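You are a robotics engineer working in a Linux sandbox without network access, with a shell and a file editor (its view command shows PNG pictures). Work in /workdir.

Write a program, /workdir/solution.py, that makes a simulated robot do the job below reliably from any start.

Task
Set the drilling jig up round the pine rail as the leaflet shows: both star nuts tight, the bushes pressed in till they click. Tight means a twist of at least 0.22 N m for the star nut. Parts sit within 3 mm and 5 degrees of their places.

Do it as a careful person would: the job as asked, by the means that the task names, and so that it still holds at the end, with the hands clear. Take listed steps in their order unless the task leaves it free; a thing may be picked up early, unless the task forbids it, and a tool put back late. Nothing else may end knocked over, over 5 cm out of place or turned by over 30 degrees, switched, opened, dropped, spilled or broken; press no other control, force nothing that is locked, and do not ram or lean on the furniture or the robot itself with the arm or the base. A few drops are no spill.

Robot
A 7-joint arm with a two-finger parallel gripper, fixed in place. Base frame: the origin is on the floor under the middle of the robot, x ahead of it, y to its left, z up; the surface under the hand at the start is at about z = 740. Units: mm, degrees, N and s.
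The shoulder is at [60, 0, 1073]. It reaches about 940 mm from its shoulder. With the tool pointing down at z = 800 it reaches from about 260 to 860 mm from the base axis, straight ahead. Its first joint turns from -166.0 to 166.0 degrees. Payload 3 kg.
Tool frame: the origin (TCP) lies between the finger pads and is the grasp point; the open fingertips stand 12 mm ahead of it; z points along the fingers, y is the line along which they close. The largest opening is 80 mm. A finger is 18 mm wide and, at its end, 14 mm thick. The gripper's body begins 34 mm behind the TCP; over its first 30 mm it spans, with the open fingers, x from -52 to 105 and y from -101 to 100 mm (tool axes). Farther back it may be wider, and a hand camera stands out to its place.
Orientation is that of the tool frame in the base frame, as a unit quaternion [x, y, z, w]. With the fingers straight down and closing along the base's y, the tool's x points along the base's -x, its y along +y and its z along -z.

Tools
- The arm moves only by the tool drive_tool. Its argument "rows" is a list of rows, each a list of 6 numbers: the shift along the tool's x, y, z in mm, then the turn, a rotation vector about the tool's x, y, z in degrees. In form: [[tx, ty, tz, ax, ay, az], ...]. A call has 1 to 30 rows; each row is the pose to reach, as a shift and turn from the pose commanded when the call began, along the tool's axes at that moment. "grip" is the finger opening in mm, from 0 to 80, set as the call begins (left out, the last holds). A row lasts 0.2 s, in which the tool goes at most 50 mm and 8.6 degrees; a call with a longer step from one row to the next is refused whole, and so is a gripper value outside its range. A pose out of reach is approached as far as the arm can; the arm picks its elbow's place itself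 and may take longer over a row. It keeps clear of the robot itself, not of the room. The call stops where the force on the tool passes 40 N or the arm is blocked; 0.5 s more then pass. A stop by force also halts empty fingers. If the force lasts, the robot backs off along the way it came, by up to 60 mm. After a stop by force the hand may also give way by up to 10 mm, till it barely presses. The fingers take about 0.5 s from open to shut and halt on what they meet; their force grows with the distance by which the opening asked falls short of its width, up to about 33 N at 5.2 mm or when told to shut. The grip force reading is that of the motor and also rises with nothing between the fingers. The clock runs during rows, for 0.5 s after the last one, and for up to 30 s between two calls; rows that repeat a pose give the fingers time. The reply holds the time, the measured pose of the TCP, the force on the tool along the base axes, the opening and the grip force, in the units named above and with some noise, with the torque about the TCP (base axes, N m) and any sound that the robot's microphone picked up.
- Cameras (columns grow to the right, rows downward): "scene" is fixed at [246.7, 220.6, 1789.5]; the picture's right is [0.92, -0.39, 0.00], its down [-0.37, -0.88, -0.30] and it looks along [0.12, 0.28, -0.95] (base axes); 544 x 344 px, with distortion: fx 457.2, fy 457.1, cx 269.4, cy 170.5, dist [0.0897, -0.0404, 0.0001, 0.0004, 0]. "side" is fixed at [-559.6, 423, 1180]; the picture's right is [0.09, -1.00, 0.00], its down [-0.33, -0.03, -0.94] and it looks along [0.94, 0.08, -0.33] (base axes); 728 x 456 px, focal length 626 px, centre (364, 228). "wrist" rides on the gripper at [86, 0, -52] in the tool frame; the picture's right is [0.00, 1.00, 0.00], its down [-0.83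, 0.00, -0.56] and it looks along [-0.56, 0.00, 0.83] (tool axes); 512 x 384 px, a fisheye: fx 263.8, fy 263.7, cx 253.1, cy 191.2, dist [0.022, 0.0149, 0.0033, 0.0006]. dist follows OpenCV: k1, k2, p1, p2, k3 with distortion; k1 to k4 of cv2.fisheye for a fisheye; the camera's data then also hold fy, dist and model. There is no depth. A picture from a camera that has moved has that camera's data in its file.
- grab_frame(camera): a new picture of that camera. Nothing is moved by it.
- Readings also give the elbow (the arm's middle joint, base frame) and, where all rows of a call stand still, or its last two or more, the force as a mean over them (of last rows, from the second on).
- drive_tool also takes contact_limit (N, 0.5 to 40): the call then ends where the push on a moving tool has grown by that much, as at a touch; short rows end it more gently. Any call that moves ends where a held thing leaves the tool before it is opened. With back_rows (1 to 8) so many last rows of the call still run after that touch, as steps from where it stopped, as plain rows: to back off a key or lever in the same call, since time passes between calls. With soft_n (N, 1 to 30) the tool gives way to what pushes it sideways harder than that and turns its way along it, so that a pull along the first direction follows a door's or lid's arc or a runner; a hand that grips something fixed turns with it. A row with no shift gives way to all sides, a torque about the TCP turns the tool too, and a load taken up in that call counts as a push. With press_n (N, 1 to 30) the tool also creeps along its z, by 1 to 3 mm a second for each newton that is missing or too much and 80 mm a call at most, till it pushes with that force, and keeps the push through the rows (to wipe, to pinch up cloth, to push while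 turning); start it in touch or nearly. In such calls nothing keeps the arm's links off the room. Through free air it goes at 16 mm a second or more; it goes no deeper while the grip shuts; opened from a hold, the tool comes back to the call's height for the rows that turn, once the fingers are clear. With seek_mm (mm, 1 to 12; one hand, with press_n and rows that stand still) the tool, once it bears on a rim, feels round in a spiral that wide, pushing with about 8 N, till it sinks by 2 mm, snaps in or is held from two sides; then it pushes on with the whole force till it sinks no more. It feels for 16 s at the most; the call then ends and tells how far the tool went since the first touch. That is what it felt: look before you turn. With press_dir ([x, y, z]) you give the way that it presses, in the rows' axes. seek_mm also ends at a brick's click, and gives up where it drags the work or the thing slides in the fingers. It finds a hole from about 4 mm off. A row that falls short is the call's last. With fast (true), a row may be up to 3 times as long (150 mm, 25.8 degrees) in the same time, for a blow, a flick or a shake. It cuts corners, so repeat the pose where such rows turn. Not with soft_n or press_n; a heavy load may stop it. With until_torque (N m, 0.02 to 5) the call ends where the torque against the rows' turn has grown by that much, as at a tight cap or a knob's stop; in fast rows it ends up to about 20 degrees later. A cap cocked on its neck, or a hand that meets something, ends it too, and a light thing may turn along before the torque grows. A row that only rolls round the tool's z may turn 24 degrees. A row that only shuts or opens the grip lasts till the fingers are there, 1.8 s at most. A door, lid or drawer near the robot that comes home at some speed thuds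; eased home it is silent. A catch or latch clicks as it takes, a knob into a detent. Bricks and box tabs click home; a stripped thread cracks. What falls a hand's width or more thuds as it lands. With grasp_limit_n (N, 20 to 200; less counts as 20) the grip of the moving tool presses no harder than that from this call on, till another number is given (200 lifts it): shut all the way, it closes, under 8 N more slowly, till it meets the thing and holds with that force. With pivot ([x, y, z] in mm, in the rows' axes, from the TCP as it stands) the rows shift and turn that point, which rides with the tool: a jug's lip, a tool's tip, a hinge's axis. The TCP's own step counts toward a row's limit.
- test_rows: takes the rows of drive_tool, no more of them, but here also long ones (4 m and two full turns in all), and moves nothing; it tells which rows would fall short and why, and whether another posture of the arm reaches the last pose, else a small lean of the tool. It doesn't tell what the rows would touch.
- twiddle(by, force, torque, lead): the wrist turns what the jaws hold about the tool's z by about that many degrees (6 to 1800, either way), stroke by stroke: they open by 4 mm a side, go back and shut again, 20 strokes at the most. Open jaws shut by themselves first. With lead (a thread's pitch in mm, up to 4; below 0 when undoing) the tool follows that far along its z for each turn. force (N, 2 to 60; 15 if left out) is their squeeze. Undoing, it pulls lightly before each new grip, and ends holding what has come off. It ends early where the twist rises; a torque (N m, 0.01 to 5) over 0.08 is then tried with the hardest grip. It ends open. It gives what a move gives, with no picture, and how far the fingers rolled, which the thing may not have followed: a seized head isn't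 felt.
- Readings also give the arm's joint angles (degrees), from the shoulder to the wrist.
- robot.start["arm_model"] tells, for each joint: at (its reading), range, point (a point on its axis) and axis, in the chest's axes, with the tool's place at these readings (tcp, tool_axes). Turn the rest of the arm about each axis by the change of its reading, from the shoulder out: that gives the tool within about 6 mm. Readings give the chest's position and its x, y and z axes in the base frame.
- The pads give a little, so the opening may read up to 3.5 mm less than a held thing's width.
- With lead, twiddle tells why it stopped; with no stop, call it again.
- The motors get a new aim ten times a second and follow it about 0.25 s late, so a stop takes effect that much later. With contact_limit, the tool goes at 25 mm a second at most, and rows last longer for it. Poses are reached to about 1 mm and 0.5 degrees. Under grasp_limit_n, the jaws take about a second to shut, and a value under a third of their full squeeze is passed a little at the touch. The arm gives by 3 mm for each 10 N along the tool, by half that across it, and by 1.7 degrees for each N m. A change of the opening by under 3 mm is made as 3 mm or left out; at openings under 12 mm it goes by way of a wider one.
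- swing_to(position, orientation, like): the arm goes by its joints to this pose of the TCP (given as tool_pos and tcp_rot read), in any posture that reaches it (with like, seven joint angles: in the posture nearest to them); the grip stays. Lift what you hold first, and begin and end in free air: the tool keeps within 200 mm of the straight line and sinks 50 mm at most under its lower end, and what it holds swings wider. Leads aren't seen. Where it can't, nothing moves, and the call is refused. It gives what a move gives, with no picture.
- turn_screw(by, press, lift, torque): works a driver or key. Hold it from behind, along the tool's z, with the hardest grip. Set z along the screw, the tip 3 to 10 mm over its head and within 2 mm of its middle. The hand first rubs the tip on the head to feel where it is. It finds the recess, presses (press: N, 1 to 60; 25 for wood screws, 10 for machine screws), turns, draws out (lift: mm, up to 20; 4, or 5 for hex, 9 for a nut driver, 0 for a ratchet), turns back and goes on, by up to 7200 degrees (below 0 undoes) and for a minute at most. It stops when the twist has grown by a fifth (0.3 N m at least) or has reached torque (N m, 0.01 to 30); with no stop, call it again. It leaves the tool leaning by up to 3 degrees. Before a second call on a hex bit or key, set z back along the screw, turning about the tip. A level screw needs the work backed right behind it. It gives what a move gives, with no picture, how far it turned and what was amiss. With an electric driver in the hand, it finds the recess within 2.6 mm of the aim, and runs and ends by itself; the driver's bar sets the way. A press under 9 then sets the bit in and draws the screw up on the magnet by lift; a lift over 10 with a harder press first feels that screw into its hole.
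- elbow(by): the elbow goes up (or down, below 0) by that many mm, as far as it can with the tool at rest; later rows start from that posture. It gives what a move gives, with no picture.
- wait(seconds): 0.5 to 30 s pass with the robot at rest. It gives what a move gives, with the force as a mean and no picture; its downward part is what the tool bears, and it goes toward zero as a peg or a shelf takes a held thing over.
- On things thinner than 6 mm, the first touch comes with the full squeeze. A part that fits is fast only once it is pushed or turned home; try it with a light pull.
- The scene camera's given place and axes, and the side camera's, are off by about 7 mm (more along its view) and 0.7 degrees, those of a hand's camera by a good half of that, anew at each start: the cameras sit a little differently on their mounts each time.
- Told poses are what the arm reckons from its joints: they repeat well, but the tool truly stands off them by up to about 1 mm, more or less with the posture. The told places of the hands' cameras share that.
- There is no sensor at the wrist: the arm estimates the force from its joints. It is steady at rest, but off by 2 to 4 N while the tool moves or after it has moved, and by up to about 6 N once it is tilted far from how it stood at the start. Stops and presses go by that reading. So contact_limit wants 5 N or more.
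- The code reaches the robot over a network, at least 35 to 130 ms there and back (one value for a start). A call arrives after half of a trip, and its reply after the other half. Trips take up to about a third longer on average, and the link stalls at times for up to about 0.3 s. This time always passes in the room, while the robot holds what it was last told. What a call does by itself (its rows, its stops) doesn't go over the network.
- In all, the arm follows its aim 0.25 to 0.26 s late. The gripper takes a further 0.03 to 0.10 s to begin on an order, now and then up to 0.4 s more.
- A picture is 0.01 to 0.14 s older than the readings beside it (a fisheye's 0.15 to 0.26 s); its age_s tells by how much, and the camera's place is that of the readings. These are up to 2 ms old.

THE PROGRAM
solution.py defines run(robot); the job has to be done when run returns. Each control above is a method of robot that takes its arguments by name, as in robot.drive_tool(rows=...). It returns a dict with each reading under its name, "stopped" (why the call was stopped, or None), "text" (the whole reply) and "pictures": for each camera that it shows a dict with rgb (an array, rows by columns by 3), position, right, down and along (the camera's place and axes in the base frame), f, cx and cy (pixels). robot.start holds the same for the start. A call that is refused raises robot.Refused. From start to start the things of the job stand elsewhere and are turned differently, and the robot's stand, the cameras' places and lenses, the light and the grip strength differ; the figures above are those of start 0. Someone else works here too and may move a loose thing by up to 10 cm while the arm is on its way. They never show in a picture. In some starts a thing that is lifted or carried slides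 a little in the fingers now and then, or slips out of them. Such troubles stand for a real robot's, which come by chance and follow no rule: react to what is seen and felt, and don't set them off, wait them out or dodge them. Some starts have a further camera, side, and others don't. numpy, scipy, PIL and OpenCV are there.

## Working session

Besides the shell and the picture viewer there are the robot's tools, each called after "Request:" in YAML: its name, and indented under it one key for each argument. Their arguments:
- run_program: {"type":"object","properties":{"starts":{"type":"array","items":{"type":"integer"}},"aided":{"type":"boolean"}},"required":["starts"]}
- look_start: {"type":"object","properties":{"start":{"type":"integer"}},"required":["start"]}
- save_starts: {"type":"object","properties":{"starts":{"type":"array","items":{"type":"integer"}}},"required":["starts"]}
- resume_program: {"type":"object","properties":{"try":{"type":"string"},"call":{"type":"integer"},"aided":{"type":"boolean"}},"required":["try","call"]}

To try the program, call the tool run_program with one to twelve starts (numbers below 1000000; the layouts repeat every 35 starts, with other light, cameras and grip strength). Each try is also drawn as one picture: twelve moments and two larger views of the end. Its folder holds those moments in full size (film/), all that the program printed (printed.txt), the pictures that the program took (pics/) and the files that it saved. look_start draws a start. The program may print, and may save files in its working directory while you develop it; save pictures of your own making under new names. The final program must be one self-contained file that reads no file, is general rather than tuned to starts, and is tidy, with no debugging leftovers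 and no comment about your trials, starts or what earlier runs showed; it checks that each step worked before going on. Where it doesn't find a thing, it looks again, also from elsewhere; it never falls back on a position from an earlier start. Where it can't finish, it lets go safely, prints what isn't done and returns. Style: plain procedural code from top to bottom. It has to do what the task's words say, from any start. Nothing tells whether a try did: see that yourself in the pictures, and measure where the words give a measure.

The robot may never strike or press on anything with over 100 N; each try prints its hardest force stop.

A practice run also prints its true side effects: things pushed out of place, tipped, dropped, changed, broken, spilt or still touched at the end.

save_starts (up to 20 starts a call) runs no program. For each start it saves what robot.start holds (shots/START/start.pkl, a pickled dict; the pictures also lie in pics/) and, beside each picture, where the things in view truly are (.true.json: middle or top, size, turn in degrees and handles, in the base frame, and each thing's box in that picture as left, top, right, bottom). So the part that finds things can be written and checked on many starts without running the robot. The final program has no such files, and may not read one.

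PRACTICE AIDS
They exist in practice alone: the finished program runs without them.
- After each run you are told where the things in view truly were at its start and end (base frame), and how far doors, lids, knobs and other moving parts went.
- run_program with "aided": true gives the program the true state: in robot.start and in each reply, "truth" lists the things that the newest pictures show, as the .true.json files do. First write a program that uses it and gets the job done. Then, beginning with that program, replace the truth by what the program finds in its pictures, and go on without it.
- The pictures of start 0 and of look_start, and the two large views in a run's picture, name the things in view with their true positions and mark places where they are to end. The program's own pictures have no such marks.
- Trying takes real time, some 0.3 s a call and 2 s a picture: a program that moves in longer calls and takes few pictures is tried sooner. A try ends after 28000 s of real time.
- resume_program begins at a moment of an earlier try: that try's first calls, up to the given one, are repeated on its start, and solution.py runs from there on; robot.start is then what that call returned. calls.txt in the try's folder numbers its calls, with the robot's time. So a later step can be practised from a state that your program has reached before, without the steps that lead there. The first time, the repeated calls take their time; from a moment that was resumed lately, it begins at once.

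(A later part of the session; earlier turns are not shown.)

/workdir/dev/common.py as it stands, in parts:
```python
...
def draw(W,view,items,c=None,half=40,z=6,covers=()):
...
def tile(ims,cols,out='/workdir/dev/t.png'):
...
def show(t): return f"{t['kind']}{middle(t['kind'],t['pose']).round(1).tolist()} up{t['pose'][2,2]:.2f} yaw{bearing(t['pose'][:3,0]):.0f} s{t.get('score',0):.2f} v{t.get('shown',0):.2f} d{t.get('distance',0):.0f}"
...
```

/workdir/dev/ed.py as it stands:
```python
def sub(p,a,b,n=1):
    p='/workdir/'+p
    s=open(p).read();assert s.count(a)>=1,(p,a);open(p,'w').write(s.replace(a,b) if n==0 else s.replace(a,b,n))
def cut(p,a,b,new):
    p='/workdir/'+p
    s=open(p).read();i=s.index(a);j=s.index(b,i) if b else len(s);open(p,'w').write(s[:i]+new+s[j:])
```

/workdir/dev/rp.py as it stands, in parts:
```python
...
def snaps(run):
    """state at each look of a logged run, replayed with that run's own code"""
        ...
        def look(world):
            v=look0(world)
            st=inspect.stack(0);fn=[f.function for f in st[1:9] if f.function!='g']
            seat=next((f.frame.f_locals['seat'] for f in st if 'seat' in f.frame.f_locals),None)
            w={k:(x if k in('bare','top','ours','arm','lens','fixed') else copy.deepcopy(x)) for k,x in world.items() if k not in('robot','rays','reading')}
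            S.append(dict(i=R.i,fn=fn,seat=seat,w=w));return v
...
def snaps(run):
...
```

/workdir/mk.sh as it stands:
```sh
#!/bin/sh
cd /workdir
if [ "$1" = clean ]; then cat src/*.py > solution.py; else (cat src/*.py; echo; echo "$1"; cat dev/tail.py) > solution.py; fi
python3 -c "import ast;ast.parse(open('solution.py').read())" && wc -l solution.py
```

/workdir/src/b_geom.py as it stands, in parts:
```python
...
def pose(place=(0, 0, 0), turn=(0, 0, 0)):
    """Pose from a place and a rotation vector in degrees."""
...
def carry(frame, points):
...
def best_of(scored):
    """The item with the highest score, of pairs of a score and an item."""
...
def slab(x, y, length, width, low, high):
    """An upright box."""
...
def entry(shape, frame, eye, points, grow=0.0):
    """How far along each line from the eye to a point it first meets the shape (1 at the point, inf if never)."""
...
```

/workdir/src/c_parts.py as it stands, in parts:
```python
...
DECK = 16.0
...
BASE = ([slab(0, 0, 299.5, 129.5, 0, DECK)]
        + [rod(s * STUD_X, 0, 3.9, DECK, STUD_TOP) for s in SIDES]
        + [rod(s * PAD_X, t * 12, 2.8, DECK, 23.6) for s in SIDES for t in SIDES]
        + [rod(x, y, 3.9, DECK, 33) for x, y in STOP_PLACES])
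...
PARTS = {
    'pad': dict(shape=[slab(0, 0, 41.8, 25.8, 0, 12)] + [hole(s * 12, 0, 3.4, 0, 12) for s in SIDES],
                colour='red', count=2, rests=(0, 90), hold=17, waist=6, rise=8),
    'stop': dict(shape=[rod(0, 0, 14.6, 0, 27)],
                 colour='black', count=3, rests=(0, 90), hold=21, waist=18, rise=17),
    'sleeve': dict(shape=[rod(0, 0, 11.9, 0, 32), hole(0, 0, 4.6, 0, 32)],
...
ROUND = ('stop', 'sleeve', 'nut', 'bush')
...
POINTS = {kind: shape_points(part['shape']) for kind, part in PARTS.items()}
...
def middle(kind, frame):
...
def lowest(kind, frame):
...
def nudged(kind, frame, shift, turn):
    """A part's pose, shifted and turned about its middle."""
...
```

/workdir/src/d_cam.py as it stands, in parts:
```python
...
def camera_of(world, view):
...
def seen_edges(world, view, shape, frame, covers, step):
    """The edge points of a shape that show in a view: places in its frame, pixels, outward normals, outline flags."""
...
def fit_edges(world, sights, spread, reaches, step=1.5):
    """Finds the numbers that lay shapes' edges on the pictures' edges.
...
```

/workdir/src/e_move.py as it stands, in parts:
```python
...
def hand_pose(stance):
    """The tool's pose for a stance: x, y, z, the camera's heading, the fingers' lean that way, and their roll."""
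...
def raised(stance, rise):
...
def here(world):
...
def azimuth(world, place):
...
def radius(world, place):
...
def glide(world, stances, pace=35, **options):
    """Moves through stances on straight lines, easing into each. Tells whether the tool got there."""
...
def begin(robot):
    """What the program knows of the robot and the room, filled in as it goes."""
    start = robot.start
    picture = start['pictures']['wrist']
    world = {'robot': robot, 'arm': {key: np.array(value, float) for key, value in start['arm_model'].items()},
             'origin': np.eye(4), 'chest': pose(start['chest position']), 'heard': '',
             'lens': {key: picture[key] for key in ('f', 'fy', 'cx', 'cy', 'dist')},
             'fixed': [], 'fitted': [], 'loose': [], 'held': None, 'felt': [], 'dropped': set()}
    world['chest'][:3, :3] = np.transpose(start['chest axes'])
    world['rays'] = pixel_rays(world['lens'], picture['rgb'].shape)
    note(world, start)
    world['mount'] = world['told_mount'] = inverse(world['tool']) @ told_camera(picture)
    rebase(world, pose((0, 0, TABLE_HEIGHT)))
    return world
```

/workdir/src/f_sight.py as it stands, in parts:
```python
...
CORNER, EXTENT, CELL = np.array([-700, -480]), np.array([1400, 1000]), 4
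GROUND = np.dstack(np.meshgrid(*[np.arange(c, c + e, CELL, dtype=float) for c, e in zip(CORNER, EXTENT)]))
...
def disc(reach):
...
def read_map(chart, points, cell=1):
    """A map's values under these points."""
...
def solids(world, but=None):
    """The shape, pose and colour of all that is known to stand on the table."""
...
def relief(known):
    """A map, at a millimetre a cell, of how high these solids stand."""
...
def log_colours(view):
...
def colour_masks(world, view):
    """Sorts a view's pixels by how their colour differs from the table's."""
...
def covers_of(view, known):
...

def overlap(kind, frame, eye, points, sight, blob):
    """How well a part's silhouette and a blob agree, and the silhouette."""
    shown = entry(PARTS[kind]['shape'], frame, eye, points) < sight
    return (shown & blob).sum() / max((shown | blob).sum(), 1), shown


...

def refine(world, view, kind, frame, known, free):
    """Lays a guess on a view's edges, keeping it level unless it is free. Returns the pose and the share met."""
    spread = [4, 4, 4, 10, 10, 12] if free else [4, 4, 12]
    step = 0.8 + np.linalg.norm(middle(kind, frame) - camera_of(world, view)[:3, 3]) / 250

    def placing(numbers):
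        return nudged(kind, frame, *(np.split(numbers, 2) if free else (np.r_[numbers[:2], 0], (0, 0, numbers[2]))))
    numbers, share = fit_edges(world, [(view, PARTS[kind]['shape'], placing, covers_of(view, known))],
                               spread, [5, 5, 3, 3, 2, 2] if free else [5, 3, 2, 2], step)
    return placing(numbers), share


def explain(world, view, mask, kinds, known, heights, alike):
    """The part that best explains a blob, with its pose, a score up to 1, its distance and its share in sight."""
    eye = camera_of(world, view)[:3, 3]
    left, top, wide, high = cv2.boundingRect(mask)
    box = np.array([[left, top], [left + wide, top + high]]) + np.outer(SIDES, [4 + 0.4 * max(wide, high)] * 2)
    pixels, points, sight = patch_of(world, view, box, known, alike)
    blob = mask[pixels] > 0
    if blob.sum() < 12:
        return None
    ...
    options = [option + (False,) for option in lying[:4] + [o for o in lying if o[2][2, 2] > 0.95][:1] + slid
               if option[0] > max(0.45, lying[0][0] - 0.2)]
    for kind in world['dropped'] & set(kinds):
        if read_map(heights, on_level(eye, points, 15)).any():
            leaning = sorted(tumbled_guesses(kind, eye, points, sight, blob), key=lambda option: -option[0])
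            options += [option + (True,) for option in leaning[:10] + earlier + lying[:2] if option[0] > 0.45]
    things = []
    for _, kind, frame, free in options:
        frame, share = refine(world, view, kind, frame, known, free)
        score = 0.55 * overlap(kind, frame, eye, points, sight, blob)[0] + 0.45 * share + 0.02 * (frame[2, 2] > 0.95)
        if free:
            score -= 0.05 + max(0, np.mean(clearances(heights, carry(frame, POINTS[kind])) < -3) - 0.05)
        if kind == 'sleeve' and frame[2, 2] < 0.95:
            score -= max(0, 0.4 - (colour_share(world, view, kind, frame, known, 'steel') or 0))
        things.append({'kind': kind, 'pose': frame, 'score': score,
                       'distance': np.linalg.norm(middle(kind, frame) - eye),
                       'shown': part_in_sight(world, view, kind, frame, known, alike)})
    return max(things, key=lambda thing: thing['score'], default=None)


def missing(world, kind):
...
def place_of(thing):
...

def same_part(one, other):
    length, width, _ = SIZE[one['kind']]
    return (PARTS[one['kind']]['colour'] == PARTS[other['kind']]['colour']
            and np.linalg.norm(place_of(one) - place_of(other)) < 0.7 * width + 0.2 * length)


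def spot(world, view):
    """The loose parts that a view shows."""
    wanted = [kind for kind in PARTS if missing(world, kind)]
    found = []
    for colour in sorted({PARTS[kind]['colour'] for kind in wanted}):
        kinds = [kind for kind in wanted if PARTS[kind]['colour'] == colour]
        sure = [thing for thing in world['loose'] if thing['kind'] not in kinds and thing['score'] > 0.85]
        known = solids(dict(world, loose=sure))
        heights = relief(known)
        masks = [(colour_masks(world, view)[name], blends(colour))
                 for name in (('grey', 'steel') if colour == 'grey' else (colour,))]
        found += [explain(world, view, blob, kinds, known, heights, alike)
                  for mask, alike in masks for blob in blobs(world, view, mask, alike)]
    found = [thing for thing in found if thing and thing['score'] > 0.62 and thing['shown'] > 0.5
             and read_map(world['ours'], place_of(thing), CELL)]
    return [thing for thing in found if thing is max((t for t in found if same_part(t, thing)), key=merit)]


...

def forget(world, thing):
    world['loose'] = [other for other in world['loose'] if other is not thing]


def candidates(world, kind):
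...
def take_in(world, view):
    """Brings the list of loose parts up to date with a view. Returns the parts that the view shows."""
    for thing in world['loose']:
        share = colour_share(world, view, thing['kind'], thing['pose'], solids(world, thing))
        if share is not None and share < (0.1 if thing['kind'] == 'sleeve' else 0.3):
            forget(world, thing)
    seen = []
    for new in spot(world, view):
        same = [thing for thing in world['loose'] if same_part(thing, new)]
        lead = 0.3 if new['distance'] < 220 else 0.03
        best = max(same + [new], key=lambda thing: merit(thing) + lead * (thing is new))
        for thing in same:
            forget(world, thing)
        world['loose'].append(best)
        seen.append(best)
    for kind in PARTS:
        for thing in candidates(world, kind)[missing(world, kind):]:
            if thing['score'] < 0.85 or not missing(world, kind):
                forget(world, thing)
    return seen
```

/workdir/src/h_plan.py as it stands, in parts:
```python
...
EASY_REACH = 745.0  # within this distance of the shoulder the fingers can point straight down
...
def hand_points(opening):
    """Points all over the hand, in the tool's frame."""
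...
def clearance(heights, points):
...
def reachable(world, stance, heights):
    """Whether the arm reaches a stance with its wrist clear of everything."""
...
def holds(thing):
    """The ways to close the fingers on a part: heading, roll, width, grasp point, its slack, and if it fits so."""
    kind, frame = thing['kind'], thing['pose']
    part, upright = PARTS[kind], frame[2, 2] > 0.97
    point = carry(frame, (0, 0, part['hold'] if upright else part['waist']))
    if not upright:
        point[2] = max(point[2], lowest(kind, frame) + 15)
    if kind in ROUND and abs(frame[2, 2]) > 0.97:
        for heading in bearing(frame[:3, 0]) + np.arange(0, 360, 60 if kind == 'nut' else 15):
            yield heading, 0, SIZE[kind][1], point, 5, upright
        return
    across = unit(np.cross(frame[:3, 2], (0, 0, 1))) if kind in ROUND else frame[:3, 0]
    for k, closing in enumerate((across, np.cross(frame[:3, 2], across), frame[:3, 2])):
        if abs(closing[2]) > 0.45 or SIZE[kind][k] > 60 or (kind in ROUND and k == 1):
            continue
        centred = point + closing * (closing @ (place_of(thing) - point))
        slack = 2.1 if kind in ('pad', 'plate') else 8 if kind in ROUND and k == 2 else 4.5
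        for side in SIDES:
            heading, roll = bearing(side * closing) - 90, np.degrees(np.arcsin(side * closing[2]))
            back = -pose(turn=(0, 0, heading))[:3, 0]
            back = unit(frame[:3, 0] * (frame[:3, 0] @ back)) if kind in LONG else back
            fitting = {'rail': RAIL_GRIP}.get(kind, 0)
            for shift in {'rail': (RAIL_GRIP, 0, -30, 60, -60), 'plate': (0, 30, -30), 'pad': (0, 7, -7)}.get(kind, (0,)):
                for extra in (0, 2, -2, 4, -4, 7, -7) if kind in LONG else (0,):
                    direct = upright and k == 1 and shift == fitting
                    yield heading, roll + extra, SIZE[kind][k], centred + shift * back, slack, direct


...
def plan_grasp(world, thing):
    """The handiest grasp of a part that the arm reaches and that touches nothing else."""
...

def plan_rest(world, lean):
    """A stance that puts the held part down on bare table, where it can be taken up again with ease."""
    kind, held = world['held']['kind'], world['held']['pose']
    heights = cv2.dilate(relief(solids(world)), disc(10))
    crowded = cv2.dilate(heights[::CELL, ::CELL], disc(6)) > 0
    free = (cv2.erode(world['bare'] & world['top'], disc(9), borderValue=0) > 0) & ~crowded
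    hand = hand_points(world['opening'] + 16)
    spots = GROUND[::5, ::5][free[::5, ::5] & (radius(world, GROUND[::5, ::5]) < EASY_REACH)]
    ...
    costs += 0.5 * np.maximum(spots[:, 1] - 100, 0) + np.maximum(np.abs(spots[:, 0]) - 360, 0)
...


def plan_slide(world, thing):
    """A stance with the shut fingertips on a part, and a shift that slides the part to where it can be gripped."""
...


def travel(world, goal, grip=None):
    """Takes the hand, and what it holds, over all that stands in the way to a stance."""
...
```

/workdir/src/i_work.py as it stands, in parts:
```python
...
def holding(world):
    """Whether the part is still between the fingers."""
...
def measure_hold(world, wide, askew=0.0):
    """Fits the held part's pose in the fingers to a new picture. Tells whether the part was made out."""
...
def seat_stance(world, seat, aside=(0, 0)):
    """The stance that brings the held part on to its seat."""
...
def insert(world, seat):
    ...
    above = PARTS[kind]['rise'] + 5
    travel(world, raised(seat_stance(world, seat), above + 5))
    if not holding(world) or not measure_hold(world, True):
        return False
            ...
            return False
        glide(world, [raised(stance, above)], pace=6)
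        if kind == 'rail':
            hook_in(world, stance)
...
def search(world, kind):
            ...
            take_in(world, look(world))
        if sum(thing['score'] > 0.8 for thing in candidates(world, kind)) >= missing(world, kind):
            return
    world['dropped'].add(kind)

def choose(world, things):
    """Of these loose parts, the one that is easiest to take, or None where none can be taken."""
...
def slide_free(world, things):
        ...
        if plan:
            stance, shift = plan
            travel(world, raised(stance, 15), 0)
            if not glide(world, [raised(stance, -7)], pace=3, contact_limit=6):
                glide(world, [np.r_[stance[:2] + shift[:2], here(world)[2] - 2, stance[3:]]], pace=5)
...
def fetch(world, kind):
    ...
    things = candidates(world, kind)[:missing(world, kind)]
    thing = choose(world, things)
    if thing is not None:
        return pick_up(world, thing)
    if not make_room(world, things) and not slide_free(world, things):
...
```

```bash
cd /workdir && ./mk.sh >/dev/null; cat > dev/tr.sh <<'E'
#!/bin/sh
# usage: tr.sh RUN FROM TO [width]
awk -v a=$2 -v b=$3 '{n=$1; gsub(/[^0-9]/,"",n); if (n+0>=a && n+0<=b) print}' /workdir/runs/$1/trace.txt | grep -v "measure_hold: True" | sed -e 's/; the commanded pose.*one//' -e 's/(the readings are from.*//' -e 's/\.[0-9]\([],]\)/\1/g' -e 's/, /,/g' -e 's/ [0-9]*s\]/]/' -e 's/drive_tool stopped in//' | cut -c1-${4:-130}
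E
chmod +x dev/tr.sh; dev/tr.sh 025_start22 28 260
```

```text
[32] pick_up: pad[-228,-32,6] up1.00 yaw-176 s1.01 -> [-227,-32,17,-176,0,0] direct=True m7 cost 2
[34] inject pad at [32,-34,113,75,0,-0]
[38] search: pad[-234,145,6] up1.00 yaw-168 s1.01; pad[32,-32,22] up1.00 yaw76 s1.02
[45] pick_up: pad[-234,145,6] up1.00 yaw-168 s1.01 -> [-234,144,17,-168,0,0] direct=True m7 cost 3
[46]    row 20: the held thing left the tool; the commanded pose is now the measured on 
[46] travel: SHORT of [-62,-0,50,90,0,-0] at [-62,-0,79,90,0,0]
[48] insert: False LOST
[50] seated: pad False NONE
[52] search: pad[-90,-0,28] up0.00 yaw110 s0.94; pad[32,-32,22] up1.00 yaw76 s1.02
[59] pick_up: pad[32,-32,22] up1.00 yaw76 s1.02 -> [34,-26,33,75,0,0] direct=False m7 cost 104
[60]    row 6: the held thing left the tool 
[60] travel: SHORT of [-280,80,52,111,-0,0] at [-47,0,99,84,-0,0]
[62] put_down: [-47,0,159,84,-0,0]
[64] search: pad[-91,-0,28] up0.00 yaw111 s0.97; pad[-12,-4,22] up1.00 yaw61 s1.02
[71] pick_up: pad[-12,-4,22] up1.00 yaw61 s1.02 -> [-12,-4,33,61,0,0] direct=True m7 cost 3
[78]    row 4: the force on the tool passed its limit at 40 N 
[83]    row 3: the force on the tool passed its limit at 48 N 
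[86]    row 4: the force on the tool passed its limit at 40 N 
[91]    row 2: the force on the tool passed its limit at 42 N 
[95]    row 2: the force on the tool passed its limit at 46 N 
[99]    row 2: the force on the tool passed its limit at 45 N 
[103]    row 2: the force on the tool passed its limit at 43 N 
[107]    row 2: the force on the tool passed its limit at 44 N 
[111]    row 2: the force on the tool passed its limit at 43 N 
[115]    row 3: the force on the tool passed its limit at 43 N 
[119]    row 2: the force on the tool passed its limit at 43 N 
[123]    row 3: the force on the tool passed its limit at 41 N 
[127]    row 2: the force on the tool passed its limit at 46 N 
[131]    row 3: the force on the tool passed its limit at 47 N 
[135]    row 3: the force on the tool passed its limit at 46 N 
[139]    row 3: the force on the tool passed its limit at 45 N 
[141] insert: False off [1,8,20,0,-0,0]
[146] put_down: [-299,80,77,-246,0,0]
[153] pick_up: pad[-299,80,6] up1.00 yaw113 s0.70 -> [-299,80,17,-246,0,0] direct=True m7 cost 4
[223] insert: False off [-2,0,13,0,0,-0]
[227] put_down: [-300,79,78,-246,-0,-0]
[234] pick_up: pad[-300,79,6] up1.00 yaw113 s0.70 -> [-299,79,17,-247,0,0] direct=True m7 cost 4
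```

```bash
cd /workdir && dev/tr.sh 025_start22 261 600 120 | grep -v "insert: True\|seated: .* True" | head -40; echo; dev/tr.sh 025_start23 200 300 120 | head -20; echo; dev/tr.sh 025_start25 170 300 120| head -20; echo;  dev/tr.sh 025_start28 125 600 120 | grep -v "insert: True\|seated: .* True" | head -40
```

```text
[274] pick_up: pad[-91,0,28] up0.00 yaw110 s0.97 -> [-101,-7,32,-167,30,0] direct=False m7 cost 125
[279] put_down: [-220,60,75,-253,-44,-0]
[288] pick_up: pad[-219,58,14] up-0.97 yaw-163 s0.70 -> [-217,56,17,-151,0,0] direct=True m7 cost 8
[290] inject pad at [-27,4,102,-265,0,0]
[294] search: pad[-26,4,22] up1.00 yaw95 s1.01
[301] pick_up: pad[-26,4,22] up1.00 yaw95 s1.01 -> [-26,5,33,-175,0,0] direct=False m7 cost 103
[305] put_down: [-220,60,76,-253,-0,0]
[312] pick_up: pad[-220,60,6] up1.00 yaw17 s0.70 -> [-220,59,17,-163,0,0] direct=True m7 cost 9
[327] pick_up: stop[174,88,13] up1.00 yaw-0 s1.01 -> [173,88,21,90,0,0] direct=True m7 cost 1
[329] inject stop at [-68,11,115,69,-0,0]
[333] seated: stop False NONE
[335] search: stop[-294,234,13] up1.00 yaw0 s1.02; stop[191,190,13] up1.00 yaw0 s1.01; stop[-87,17,33] up0.84 yaw-110 s0
[349] pick_up: stop[191,190,13] up1.00 yaw0 s1.01 -> [154,107,21,150,0,0] direct=True m2 cost 28
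[364] pick_up: stop[-294,234,13] up1.00 yaw0 s1.02 -> [-294,233,21,90,0,0] direct=True m7 cost 2
[366] inject stop at [66,20,109,-269,-0,-0]
[370] seated: stop False NONE
[372] search: stop[66,19,41] up1.00 yaw-0 s0.92; stop[-93,14,32] up0.89 yaw-112 s0.91
[379] pick_up: stop[66,19,41] up1.00 yaw-0 s0.92 -> [66,19,49,105,0,0] direct=True m7 cost 0
[396] pick_up: stop[-95,15,32] up0.89 yaw-111 s0.89 -> [-98,12,32,-175,20,-0] direct=False m7 cost 197
[401] put_down: [-280,79,75,-158,20,0]
[413] pick_up: stop[-279,79,14] up-0.00 yaw-158 s0.70 -> [-264,81,21,105,0,0] direct=True m7 cost 2
[415] inject stop at [83,29,111,-255,0,0]
[419] search: stop[96,23,27] up0.06 yaw-126 s0.84
[419] make_room: False
[419] slide_free: False [86,18,156,-269,-15,-0]
[421] search: stop[96,20,30] up0.00 yaw-131 s0.90
[421] make_room: False
[427] slide_free: True [134,44,114,-259,0,-0]
[429] pick_up: stop[135,44,30] up0.00 yaw-127 s0.70 FAILED
[431] search: stop[116,26,30] up0.00 yaw-127 s0.93
[438] pick_up: stop[116,26,30] up0.00 yaw-127 s0.93 -> [117,26,31,53,-10,0] direct=False m2 cost 212
[442] put_down: [259,99,74,-206,-10,-0]
[449] pick_up: stop[258,99,15] up-0.00 yaw-26 s0.70 -> [259,100,15,-205,0,-0] direct=False m7 cost 183
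[453] put_down: [259,99,74,-206,0,0]
[460] pick_up: stop[259,99,15] up-0.00 yaw154 s0.70 -> [260,101,15,-206,0,-0] direct=False m7 cost 183
[464] put_down: [259,100,73,-206,0,-0]
[471] pick_up: stop[260,100,15] up0.01 yaw154 s0.70 -> [260,100,15,-205,0,-0] direct=False m7 cost 183
[475] put_down: [260,100,74,-206,-0,-0]
[482] pick_up: stop[260,100,14] up0.01 yaw154 s0.70 -> [260,100,15,-206,0,-0] direct=False m7 cost 183
[486] put_down: [260,100,74,-206,-0,-0]

[202] pick_up: stop[-301,142,16] up0.98 yaw115 s0.70 -> [-301,142,21,105,0,0] direct=True m7 cost 3
[207]    row 2: it sank and bears again,or is held from two sides; the commanded pose i 
[207] insert: True off [-0,1,-0,0,-0,0]
[211] seated: stop True [-0,0,0] tilt 0.2
[218] pick_up: sleeve[67,-109,16] up1.00 yaw0 s0.94 -> [66,-109,27,90,0,0] direct=True m7 cost 1
[222] insert: True off [-0,0,-0,359,-0,0]
[226] seated: sleeve True [0,-0,-0] tilt 0.5
[233] pick_up: sleeve[-357,-14,16] up1.00 yaw0 s0.95 -> [-358,-14,27,150,0,0] direct=True m7 cost 0
[237] insert: True off [-0,0,-0,0,0,-0]
[241] seated: sleeve True [0,-0,-0] tilt 0.3
[248] pick_up: rail[-247,-143,10] up1.00 yaw-178 s1.00 -> [-216,-143,17,-178,0,0] direct=True m7 cost 12
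[252] hook_in: [-0,-0,9,0,-0,-0] F[-0,2,0] None
[253] insert: True off [-1,0,1,0,0,-0]
[257] seated: rail True [0,0,0] tilt 0.2
[264] pick_up: plate[-0,123,19] up1.00 yaw180 s1.01 -> [-0,122,27,-180,0,0] direct=True m7 cost 3
[266] inject plate at [42,-45,115,-175,0,0]
[270] search: plate[58,-83,5] up1.00 yaw-180 s0.96
[270] make_room: False
[272] slide_free: True [58,-84,83,82,-0,-0]
[272] make_room: False

[171] pick_up: sleeve[-180,192,16] up1.00 yaw0 s0.98 -> [-179,192,27,105,0,0] direct=True m7 cost 2
[175] insert: True off [0,0,0,0,0,0]
[179] seated: sleeve True [0,0,0] tilt 0.6
[186] pick_up: sleeve[-289,-138,16] up1.00 yaw-0 s0.95 -> [-289,-138,27,150,0,0] direct=True m7 cost 0
[190] insert: True off [0,0,0,359,0,0]
[194] seated: sleeve True [0,0,-0] tilt 0.6
[201] pick_up: rail[-411,175,10] up1.00 yaw100 s1.02 -> [-404,145,17,-260,0,0] direct=True m7 cost 12
[203] inject rail at [53,65,106,-196,0,0]
[207] search: rail[29,84,22] up0.00 yaw180 s0.88
[207] make_room: False
[207] slide_free: False [52,58,158,-269,-14,-0]
[211] search: rail[30,84,22] up0.00 yaw180 s0.91
[211] make_room: False
[211] slide_free: False [-289,94,248,-270,-22,-0]
[215] search: rail[36,84,22] up0.00 yaw180 s0.95
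[215] make_room: False
[215] slide_free: False [-290,93,250,-269,-22,0]
[219] search: rail[33,84,22] up0.00 yaw180 s0.96
[219] make_room: False
[219] slide_free: False [-289,93,250,-269,-21,-0]

[125]    row 2: it sank and bears again,or is held from two sides; the commanded pose i 
[136] pick_up: sleeve[-205,76,16] up1.00 yaw0 s0.90 -> [-206,77,27,90,0,0] direct=True m7 cost 2
[138] inject sleeve at [137,-32,110,71,-0,0]
[168] search: sleeve[-270,-165,16] up1.00 yaw0 s0.96; sleeve[158,-20,16] up0.57 yaw-72 s0.78
[175] pick_up: sleeve[-270,-165,16] up1.00 yaw0 s0.96 -> [-270,-165,27,150,0,0] direct=True m7 cost 0
[183] make_room: False
[183] slide_free: False [-113,0,103,-269,0,-0]
[206] search: sleeve[137,-34,32] up1.00 yaw-0 s0.76
[213] pick_up: sleeve[137,-34,32] up1.00 yaw-0 s0.76 -> [137,-34,43,90,0,0] direct=True m7 cost 0
[215] inject sleeve at [71,-41,120,85,0,0]
[243] search: sleeve[76,-58,32] up1.00 yaw0 s0.93
[250] pick_up: sleeve[76,-58,32] up1.00 yaw0 s0.93 -> [76,-58,43,90,0,0] direct=True m7 cost 0
[255]    row 2: it sank and bears again,or is held from two sides; the commanded pose i 
[266] pick_up: rail[-332,-28,10] up1.00 yaw154 s1.03 -> [-304,-42,17,-206,0,0] direct=True m7 cost 10
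[270] hook_in: [0,0,8,0,0,-0] F[1,-1,1] None
[282] pick_up: plate[0,123,19] up1.00 yaw180 s1.02 -> [0,122,27,-180,0,0] direct=True m7 cost 3
[297] pick_up: nut[183,118,14] up1.00 yaw26 s0.99 -> [185,117,26,144,0,0] direct=True m7 cost 2
[321] tighten: True [-113,-0,83,-251,0,0]
[332] pick_up: nut[263,-94,14] up1.00 yaw55 s0.98 -> [263,-94,26,114,0,0] direct=True m7 cost 2
[356] tighten: True [112,0,83,-251,-0,0]
[367] pick_up: bush[376,-108,11] up1.00 yaw0 s1.00 -> [376,-108,23,15,0,0] direct=True m7 cost 3
[369]   drive_tool  thud
[369] inject bush at [139,6,125,-204,-0,-0]
[371]   drive_tool  thud,thud
[399] search: bush[298,173,11] up1.00 yaw-0 s1.00
[406] pick_up: bush[298,173,11] up1.00 yaw-0 s1.00 -> [298,171,23,90,0,0] direct=True m7 cost 0
[411]    row 2: it sank and bears again,or is held from two sides; the commanded pose i 
[425]   drive_tool  snap
[426] press_home: True
[451] search: 
[451] make_room: False
[451] slide_free: False [0,30,127,-109,0,0]
[474] search: 
[474] make_room: False
[474] slide_free: False [-0,31,127,-109,0,0]
[499] search: 
[499] make_room: False
[499] slide_free: False [-0,30,127,-110,0,-0]
[522] search: 
[522] make_room: False
```

```bash
cd /workdir && cat > dev/q9.py <<'E'
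exec(open('/workdir/dev/rp.py').read())
np.set_printoptions(suppress=True,linewidth=200)
ims=[]
for run,lo,c,n in (('runs/025_start28',139,(137,-34,32),3),('runs/025_start28',216,(76,-58,32),3),('runs/025_start23',267,(60,-80,10),2),('runs/025_start25',204,(30,84,22),1),('runs/025_start22',416,(96,20,30),1)):
    S,log=snaps(run)
    for s in [s for s in S if s['i']>lo and s['fn'][0]!='seated'][:n]:
        print(run,s['i'],s['fn'][0]);ims.append(draw(s['w'],s['view'],[],np.array(c),65,2))
tile(ims,5)
E
python3 dev/q9.py | tr '\n' ' '
```

```text
runs/025_start28 142 search runs/025_start28 144 search runs/025_start28 146 search runs/025_start28 219 search runs/025_start28 221 search runs/025_start28 223 search runs/025_start23 270 search runs/025_start23 272 slide_free runs/025_start25 207 search runs/025_start22 419 search 
```

View /workdir/dev/t.png

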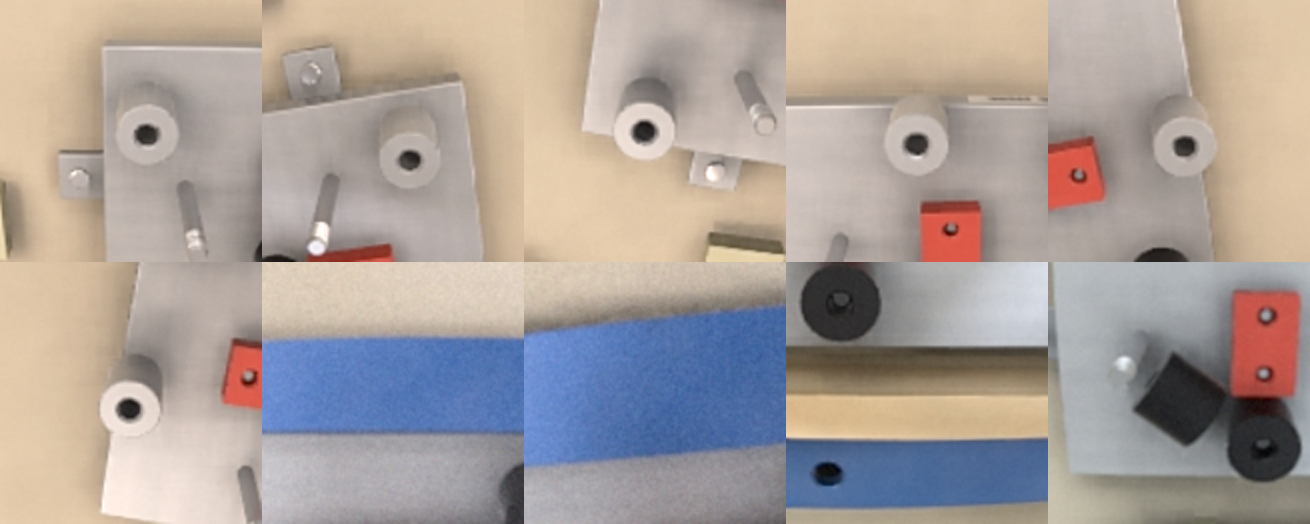

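```bash
cd /workdir && python3 - <<'E'
exec(open('/workdir/dev/ed.py').read())
F='src/f_sight.py';W='src/i_work.py';H='src/h_plan.py'
sub(F,'''def overlap(''','''def deck_marks(world, view):
    """A mask of what stands out from the plain deck by its edges alone."""
    camera = camera_of(world, view)
    light = log_colours(view).mean(2)
    marks = (np.hypot(*np.gradient(light)) > 0.016).astype(np.uint8)
    known = solids(dict(world, loose=[]))
    for shape, frame, _ in known:
        for pixel in seen_edges(world, view, shape, frame, covers_of(view, known), 1.0)[1]:
            cv2.circle(marks, tuple(int(value) for value in pixel + 0.5), 4, 0, cv2.FILLED)
    over = entry([slab(0, 0, 300, 130, 0, DECK + 20)], np.eye(4), camera[:3, 3], carry(camera, world['rays'])) < np.inf
    grey = colour_masks(world, view)['grey']
    return cv2.morphologyEx(marks & over & grey, cv2.MORPH_CLOSE, disc(int(3000 / camera[2, 3]))) & grey


def overlap(''')
sub(F,'''        found += [explain(world, view, blob''','''        if colour == 'grey' and 'sleeve' in world['dropped']:
            masks.append((deck_marks(world, view), ('grey', 'print')))
        found += [explain(world, view, blob''')
cut(F,"def refine(","def explain(",'''def refine(world, views, kind, frame, known, free):
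    """Lays a guess on the edges of views, keeping it level unless it is free. Returns the pose and the share met."""
    spread = [4, 4, 4, 10, 10, 12] if free else [4, 4, 12]
    step = 0.8 + np.linalg.norm(middle(kind, frame) - camera_of(world, views[-1])[:3, 3]) / 250

    def placing(numbers):
        return nudged(kind, frame, *(np.split(numbers, 2) if free else (np.r_[numbers[:2], 0], (0, 0, numbers[2]))))
    sights = [(view, PARTS[kind]['shape'], placing, covers_of(view, known)) for view in views]
    numbers, share = fit_edges(world, sights, spread, [8, 5, 5, 3, 2, 2] if free else [5, 3, 2, 2], step)
    return placing(numbers), share


''')
sub(F,"frame, share = refine(world, view, kind, frame, known, free)","frame, share = refine(world, world['recent'] if kind in world['dropped'] else [view], kind, frame, known, free)")
sub(F,"score -= 0.05 + max(0,","score -= 0.03 + max(0,")
sub(F,'''    for thing in world['loose']:
        share = colour_share''','''    world['recent'] = world['recent'][-2:] + [view]
    for thing in world['loose']:
        share = colour_share''')
sub('src/e_move.py',"""'fixed': [], 'fitted': [], 'loose': [], 'held': None, 'felt': [], 'dropped': set()}""","""'fixed': [], 'fitted': [], 'loose': [], 'held': None, 'dropped': set(), 'recent': [], 'felt': []}""")
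sub(W,"    forget(world, thing)\n    world['lost'] = place_of(thing)[:2]\n    if not glide","    forget(world, thing)\n    world.update(lost=place_of(thing)[:2], recent=[])\n    if not glide")
sub(W,"            stance, shift = plan\n","            stance, shift = plan\n            world['recent'] = []\n")
sub(W,"""        if sum(thing['score'] > 0.8 for thing in candidates(world, kind)) >= missing(world, kind):
            return
""","""        sure = [thing for thing in candidates(world, kind) if thing['score'] > 0.8
                and (len(world['recent']) > 2 or not by_jig(thing, 70))]
        if len(sure) >= missing(world, kind):
            return
""")
sub(F,'''def same_part(''','''def by_jig(thing, margin):
    """Whether a part lies over the base, or within a margin of it."""
    return np.all(np.abs(carry(thing['pose'], POINTS[thing['kind']])[:, :2]) < BASE[0]['half'] + margin, axis=1).any()


def same_part(''')
sub(W,"    thing = choose(world, things)\n    if thing is not None:\n        return","    things = [thing for thing in things if by_jig(thing, -5)] or things\n    thing = choose(world, things)\n    if thing is not None:\n        return")
# guarded insertion
sub(W,"""    travel(world, raised(seat_stance(world, seat), above + 5))
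    if not holding(world) or not measure_hold(world, True):""","""    arrived = travel(world, raised(seat_stance(world, seat), above + 5))
    if not (holding(world) and arrived and measure_hold(world, True)):""")
sub(W,"""        glide(world, [raised(stance, above)], pace=6)
        if kind == 'rail':""","""        if not glide(world, [raised(stance, above)], pace=6, contact_limit=15):
            holding(world)
            return False
        if kind == 'rail':""")
# taller grasps of parts that do not stand as they are fitted
sub(H,"""        slack = 2.1 if kind in ('pad', 'plate') else 8 if kind in ROUND and k == 2 else 4.5
""","""        if upright:
            slack = 2.1 if kind in ('pad', 'plate') else 4.5
        else:
            top = point[2] if kind in ROUND and k == 0 else carry(frame, POINTS[kind])[:, 2].max()
            slack = max(top - centred[2] + (7 if kind in ROUND and k == 0 else 2), 2.1)
""")
# rest poses that lead on
cut(H,"def plan_rest(","def plan_slide(",'''def rest_stances(world, lean):
    """The stances that put the held part down on bare table within easy reach, the handiest first."""
    kind, held = world['held']['kind'], world['held']['pose']
    heights = cv2.dilate(relief(solids(world)), disc(10))
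    crowded = cv2.dilate(heights[::CELL, ::CELL], disc(6)) > 0
    free = (cv2.erode(world['bare'] & world['top'], disc(9), borderValue=0) > 0) & ~crowded
    hand = hand_points(world['opening'] + 16)
    spots = GROUND[::5, ::5][free[::5, ::5] & (radius(world, GROUND[::5, ::5]) < EASY_REACH)]
    costs = np.abs(radius(world, spots) - 660) + 0.4 * np.linalg.norm(spots - here(world)[:2], axis=1)
    costs += 0.5 * np.maximum(spots[:, 1] - 100, 0) + np.maximum(np.abs(spots[:, 0]) - 360, 0)
    turns = (90, 60, 120, -90) if abs(held[1, 2]) > 0.7 else (0, 180, 30, -30, 150, 60, -60, 90, -90)
    for (least, most), turn in itertools.product(((0, 250), (250, np.inf)), turns):
        taken = []
        for place in [spots[k] for k in np.argsort(costs) if least <= costs[k] < most]:
            stance = np.r_[place, 0, azimuth(world, place) + turn, lean, 0]
            part, points = carry(hand_pose(stance) @ held, POINTS[kind]), carry(hand_pose(stance), hand)
            stance[2] = max(-part[:, 2].min(), 1 - points[:, 2].min())
            if all(np.linalg.norm(place - other) > 70 for other in taken) and read_map(free, part, CELL).all() \\
                    and clearance(heights, points + (0, 0, stance[2])) > 0.5 and reachable(world, stance, heights):
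                taken.append(place)
                yield stance


def plan_rest(world, lean):
    """A stance that puts the held part down where the next grasp of it will do the most good, or None."""
    held, options = world['held'], []
    for stance in itertools.islice(rest_stances(world, lean), 12):
        frame = hand_pose(stance) @ held['pose']
        thing = {'kind': held['kind'], 'pose': pose((0, 0, -lowest(held['kind'], frame))) @ frame}
        grasp = plan_grasp(dict(world, loose=world['loose'] + [thing]), thing)
        if grasp and grasp['cost'] < (40 if abs(frame[2, 2]) > 0.9 else 175):
            return stance
        options.append((-grasp['cost'] if grasp else -np.inf, stance))
    return best_of(options)


''')
E
cat >> dev/rp.py <<'E'
_snaps2=snaps
def snaps(run):
    S,log=_snaps2(run)
    for s in S: s['w'].setdefault('recent',[])
    return S,log
E
sed -i "s/if k not in('robot','rays','reading')}/if k not in('robot','rays','reading','recent','rng')}/" dev/rp.py
cat > dev/q9.py <<'E'
exec(open('/workdir/dev/rp.py').read())
np.set_printoptions(suppress=True,linewidth=200)
ims=[]
for run,lo,c,n,k in (('runs/025_start28',139,(137,-34,32),3,'sleeve'),('runs/025_start28',216,(76,-58,32),3,'sleeve'),('runs/025_start23',267,(60,-80,10),3,'plate'),('runs/025_start25',204,(30,84,22),3,'rail'),('runs/025_start22',416,(96,20,30),2,'stop')):
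    S,log=snaps(run);L=[s for s in S if s['i']>lo and s['fn'][0]!='seated'][:n];W=L[0]['w']
    for s in L:
        t0=time.time();r=take_in(W,s['view']);print(s['i'],[show(t) for t in r if t['kind']==k and by_jig(t,70)],round(time.time()-t0,1))
        if k=='sleeve':
            v=dict(s['view']);v['image']=v['image']*(1+deck_marks(W,s['view'])[...,None]*np.array([-.3,0,.3],np.float32));ims.append(draw(W,v,[],np.array((c[0]-20,c[1]+20,16)),105,1))
    t=[t for t in W['loose'] if t['kind']==k and by_jig(t,70)]
    if t:
        g=plan_grasp(W,t[0]);print('  ',g and (g['stance'].round(),round(g['cost'])), None if g else plan_slide(W,t[0]))
tile(ims,6)
E
python3 dev/q9.py
```

```text
142 [] 1.3
144 [] 1.1
146 [] 1.8
219 [] 1.1
221 [] 1.1
223 [] 1.3
270 ['plate[58.1, -83.7, 5.0] up1.00 yaw-180 s0.96 v1.00 d229'] 1.2
272 ['plate[65.3, -84.3, 12.7] up0.90 yaw-180 s0.95 v1.00 d157'] 2.1
274 ['plate[65.3, -84.3, 12.7] up0.90 yaw-180 s0.95 v1.00 d157'] 2.1
   (array([  65.,  -85.,   28., -180.,   10.,  -18.]), 226) None
207 ['rail[29.8, 84.2, 22.4] up0.00 yaw180 s0.88 v1.00 d231'] 1.4
209 [] 1.6
211 ['rail[29.8, 84.2, 22.4] up0.00 yaw180 s0.88 v1.00 d231'] 2.2
   (array([  30.,   84.,   38., -180.,    0.,   -0.]), 247) None
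419 ['stop[96.2, 23.2, 27.6] up0.06 yaw-126 s0.86 v0.97 d217'] 2.0
421 ['stop[96.2, 23.2, 27.6] up0.06 yaw-126 s0.86 v0.97 d217'] 1.7
   None None
```

```bash
cd /workdir && ls && wc -l src/*.py && cat mk.sh && ls dev && ls runs | tail -20
```

```text
dev
mk.sh
pics
runs
shots
solution.py
src
src_old
start0
   13 src/a_head.py
  152 src/b_geom.py
   68 src/c_parts.py
  145 src/d_cam.py
  159 src/e_move.py
  377 src/f_sight.py
  151 src/g_survey.py
  220 src/h_plan.py
  377 src/i_work.py
 1662 total
#!/bin/sh
cd /workdir
if [ "$1" = clean ]; then cat src/*.py > solution.py; else (cat src/*.py; echo; echo "$1"; cat dev/tail.py) > solution.py; fi
python3 -c "import ast;ast.parse(open('solution.py').read())" && wc -l solution.py
common.py
e1.py
e2.py
ed.py
exp.sh
g0.py
g1.py
g2.py
g3.py
g4.py
g5.py
g6.py
lay.png
lay.py
m1.py
m_scene_0.png
m_scene_1.png
m_scene_2.png
m_scene_3.png
m_side_0.png
m_side_1.png
m_side_2.png
m_side_3.png
m_side_4.png
m_side_5.png
m_side_6.png
m_wrist_0.png
m_wrist_1.png
m_wrist_2.png
m_wrist_3.png
m_wrist_4.png
mk6.py
mont.py
p1.py
p2.py
p3.py
p4.py
p5.py
p6.py
p7.py
p8.py
q1.py
q10.py
q11.py
q2.py
q3.py
q4.py
q5.py
q6.py
q7.py
q8.py
q9.py
r0.py
rp.py
sim.py
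slips.py
sum.py
t.png
t2.png
tail.py
tile.py
tr.sh
v1.py
x1.py
x10.py
x2.py
x3.py
x4.py
x5.py
x6.py
x7.py
x8.py
x9.py
x9a.py
xlib.py
022_start11
022_start21
022_start3
022_start5
022_start6
022_start7
022_start9
023_start3
024_start12
024_start13
024_start16
024_start17
024_start18
024_start19
024_start20
024_start3
025_start22
025_start23
025_start25
025_start28
```

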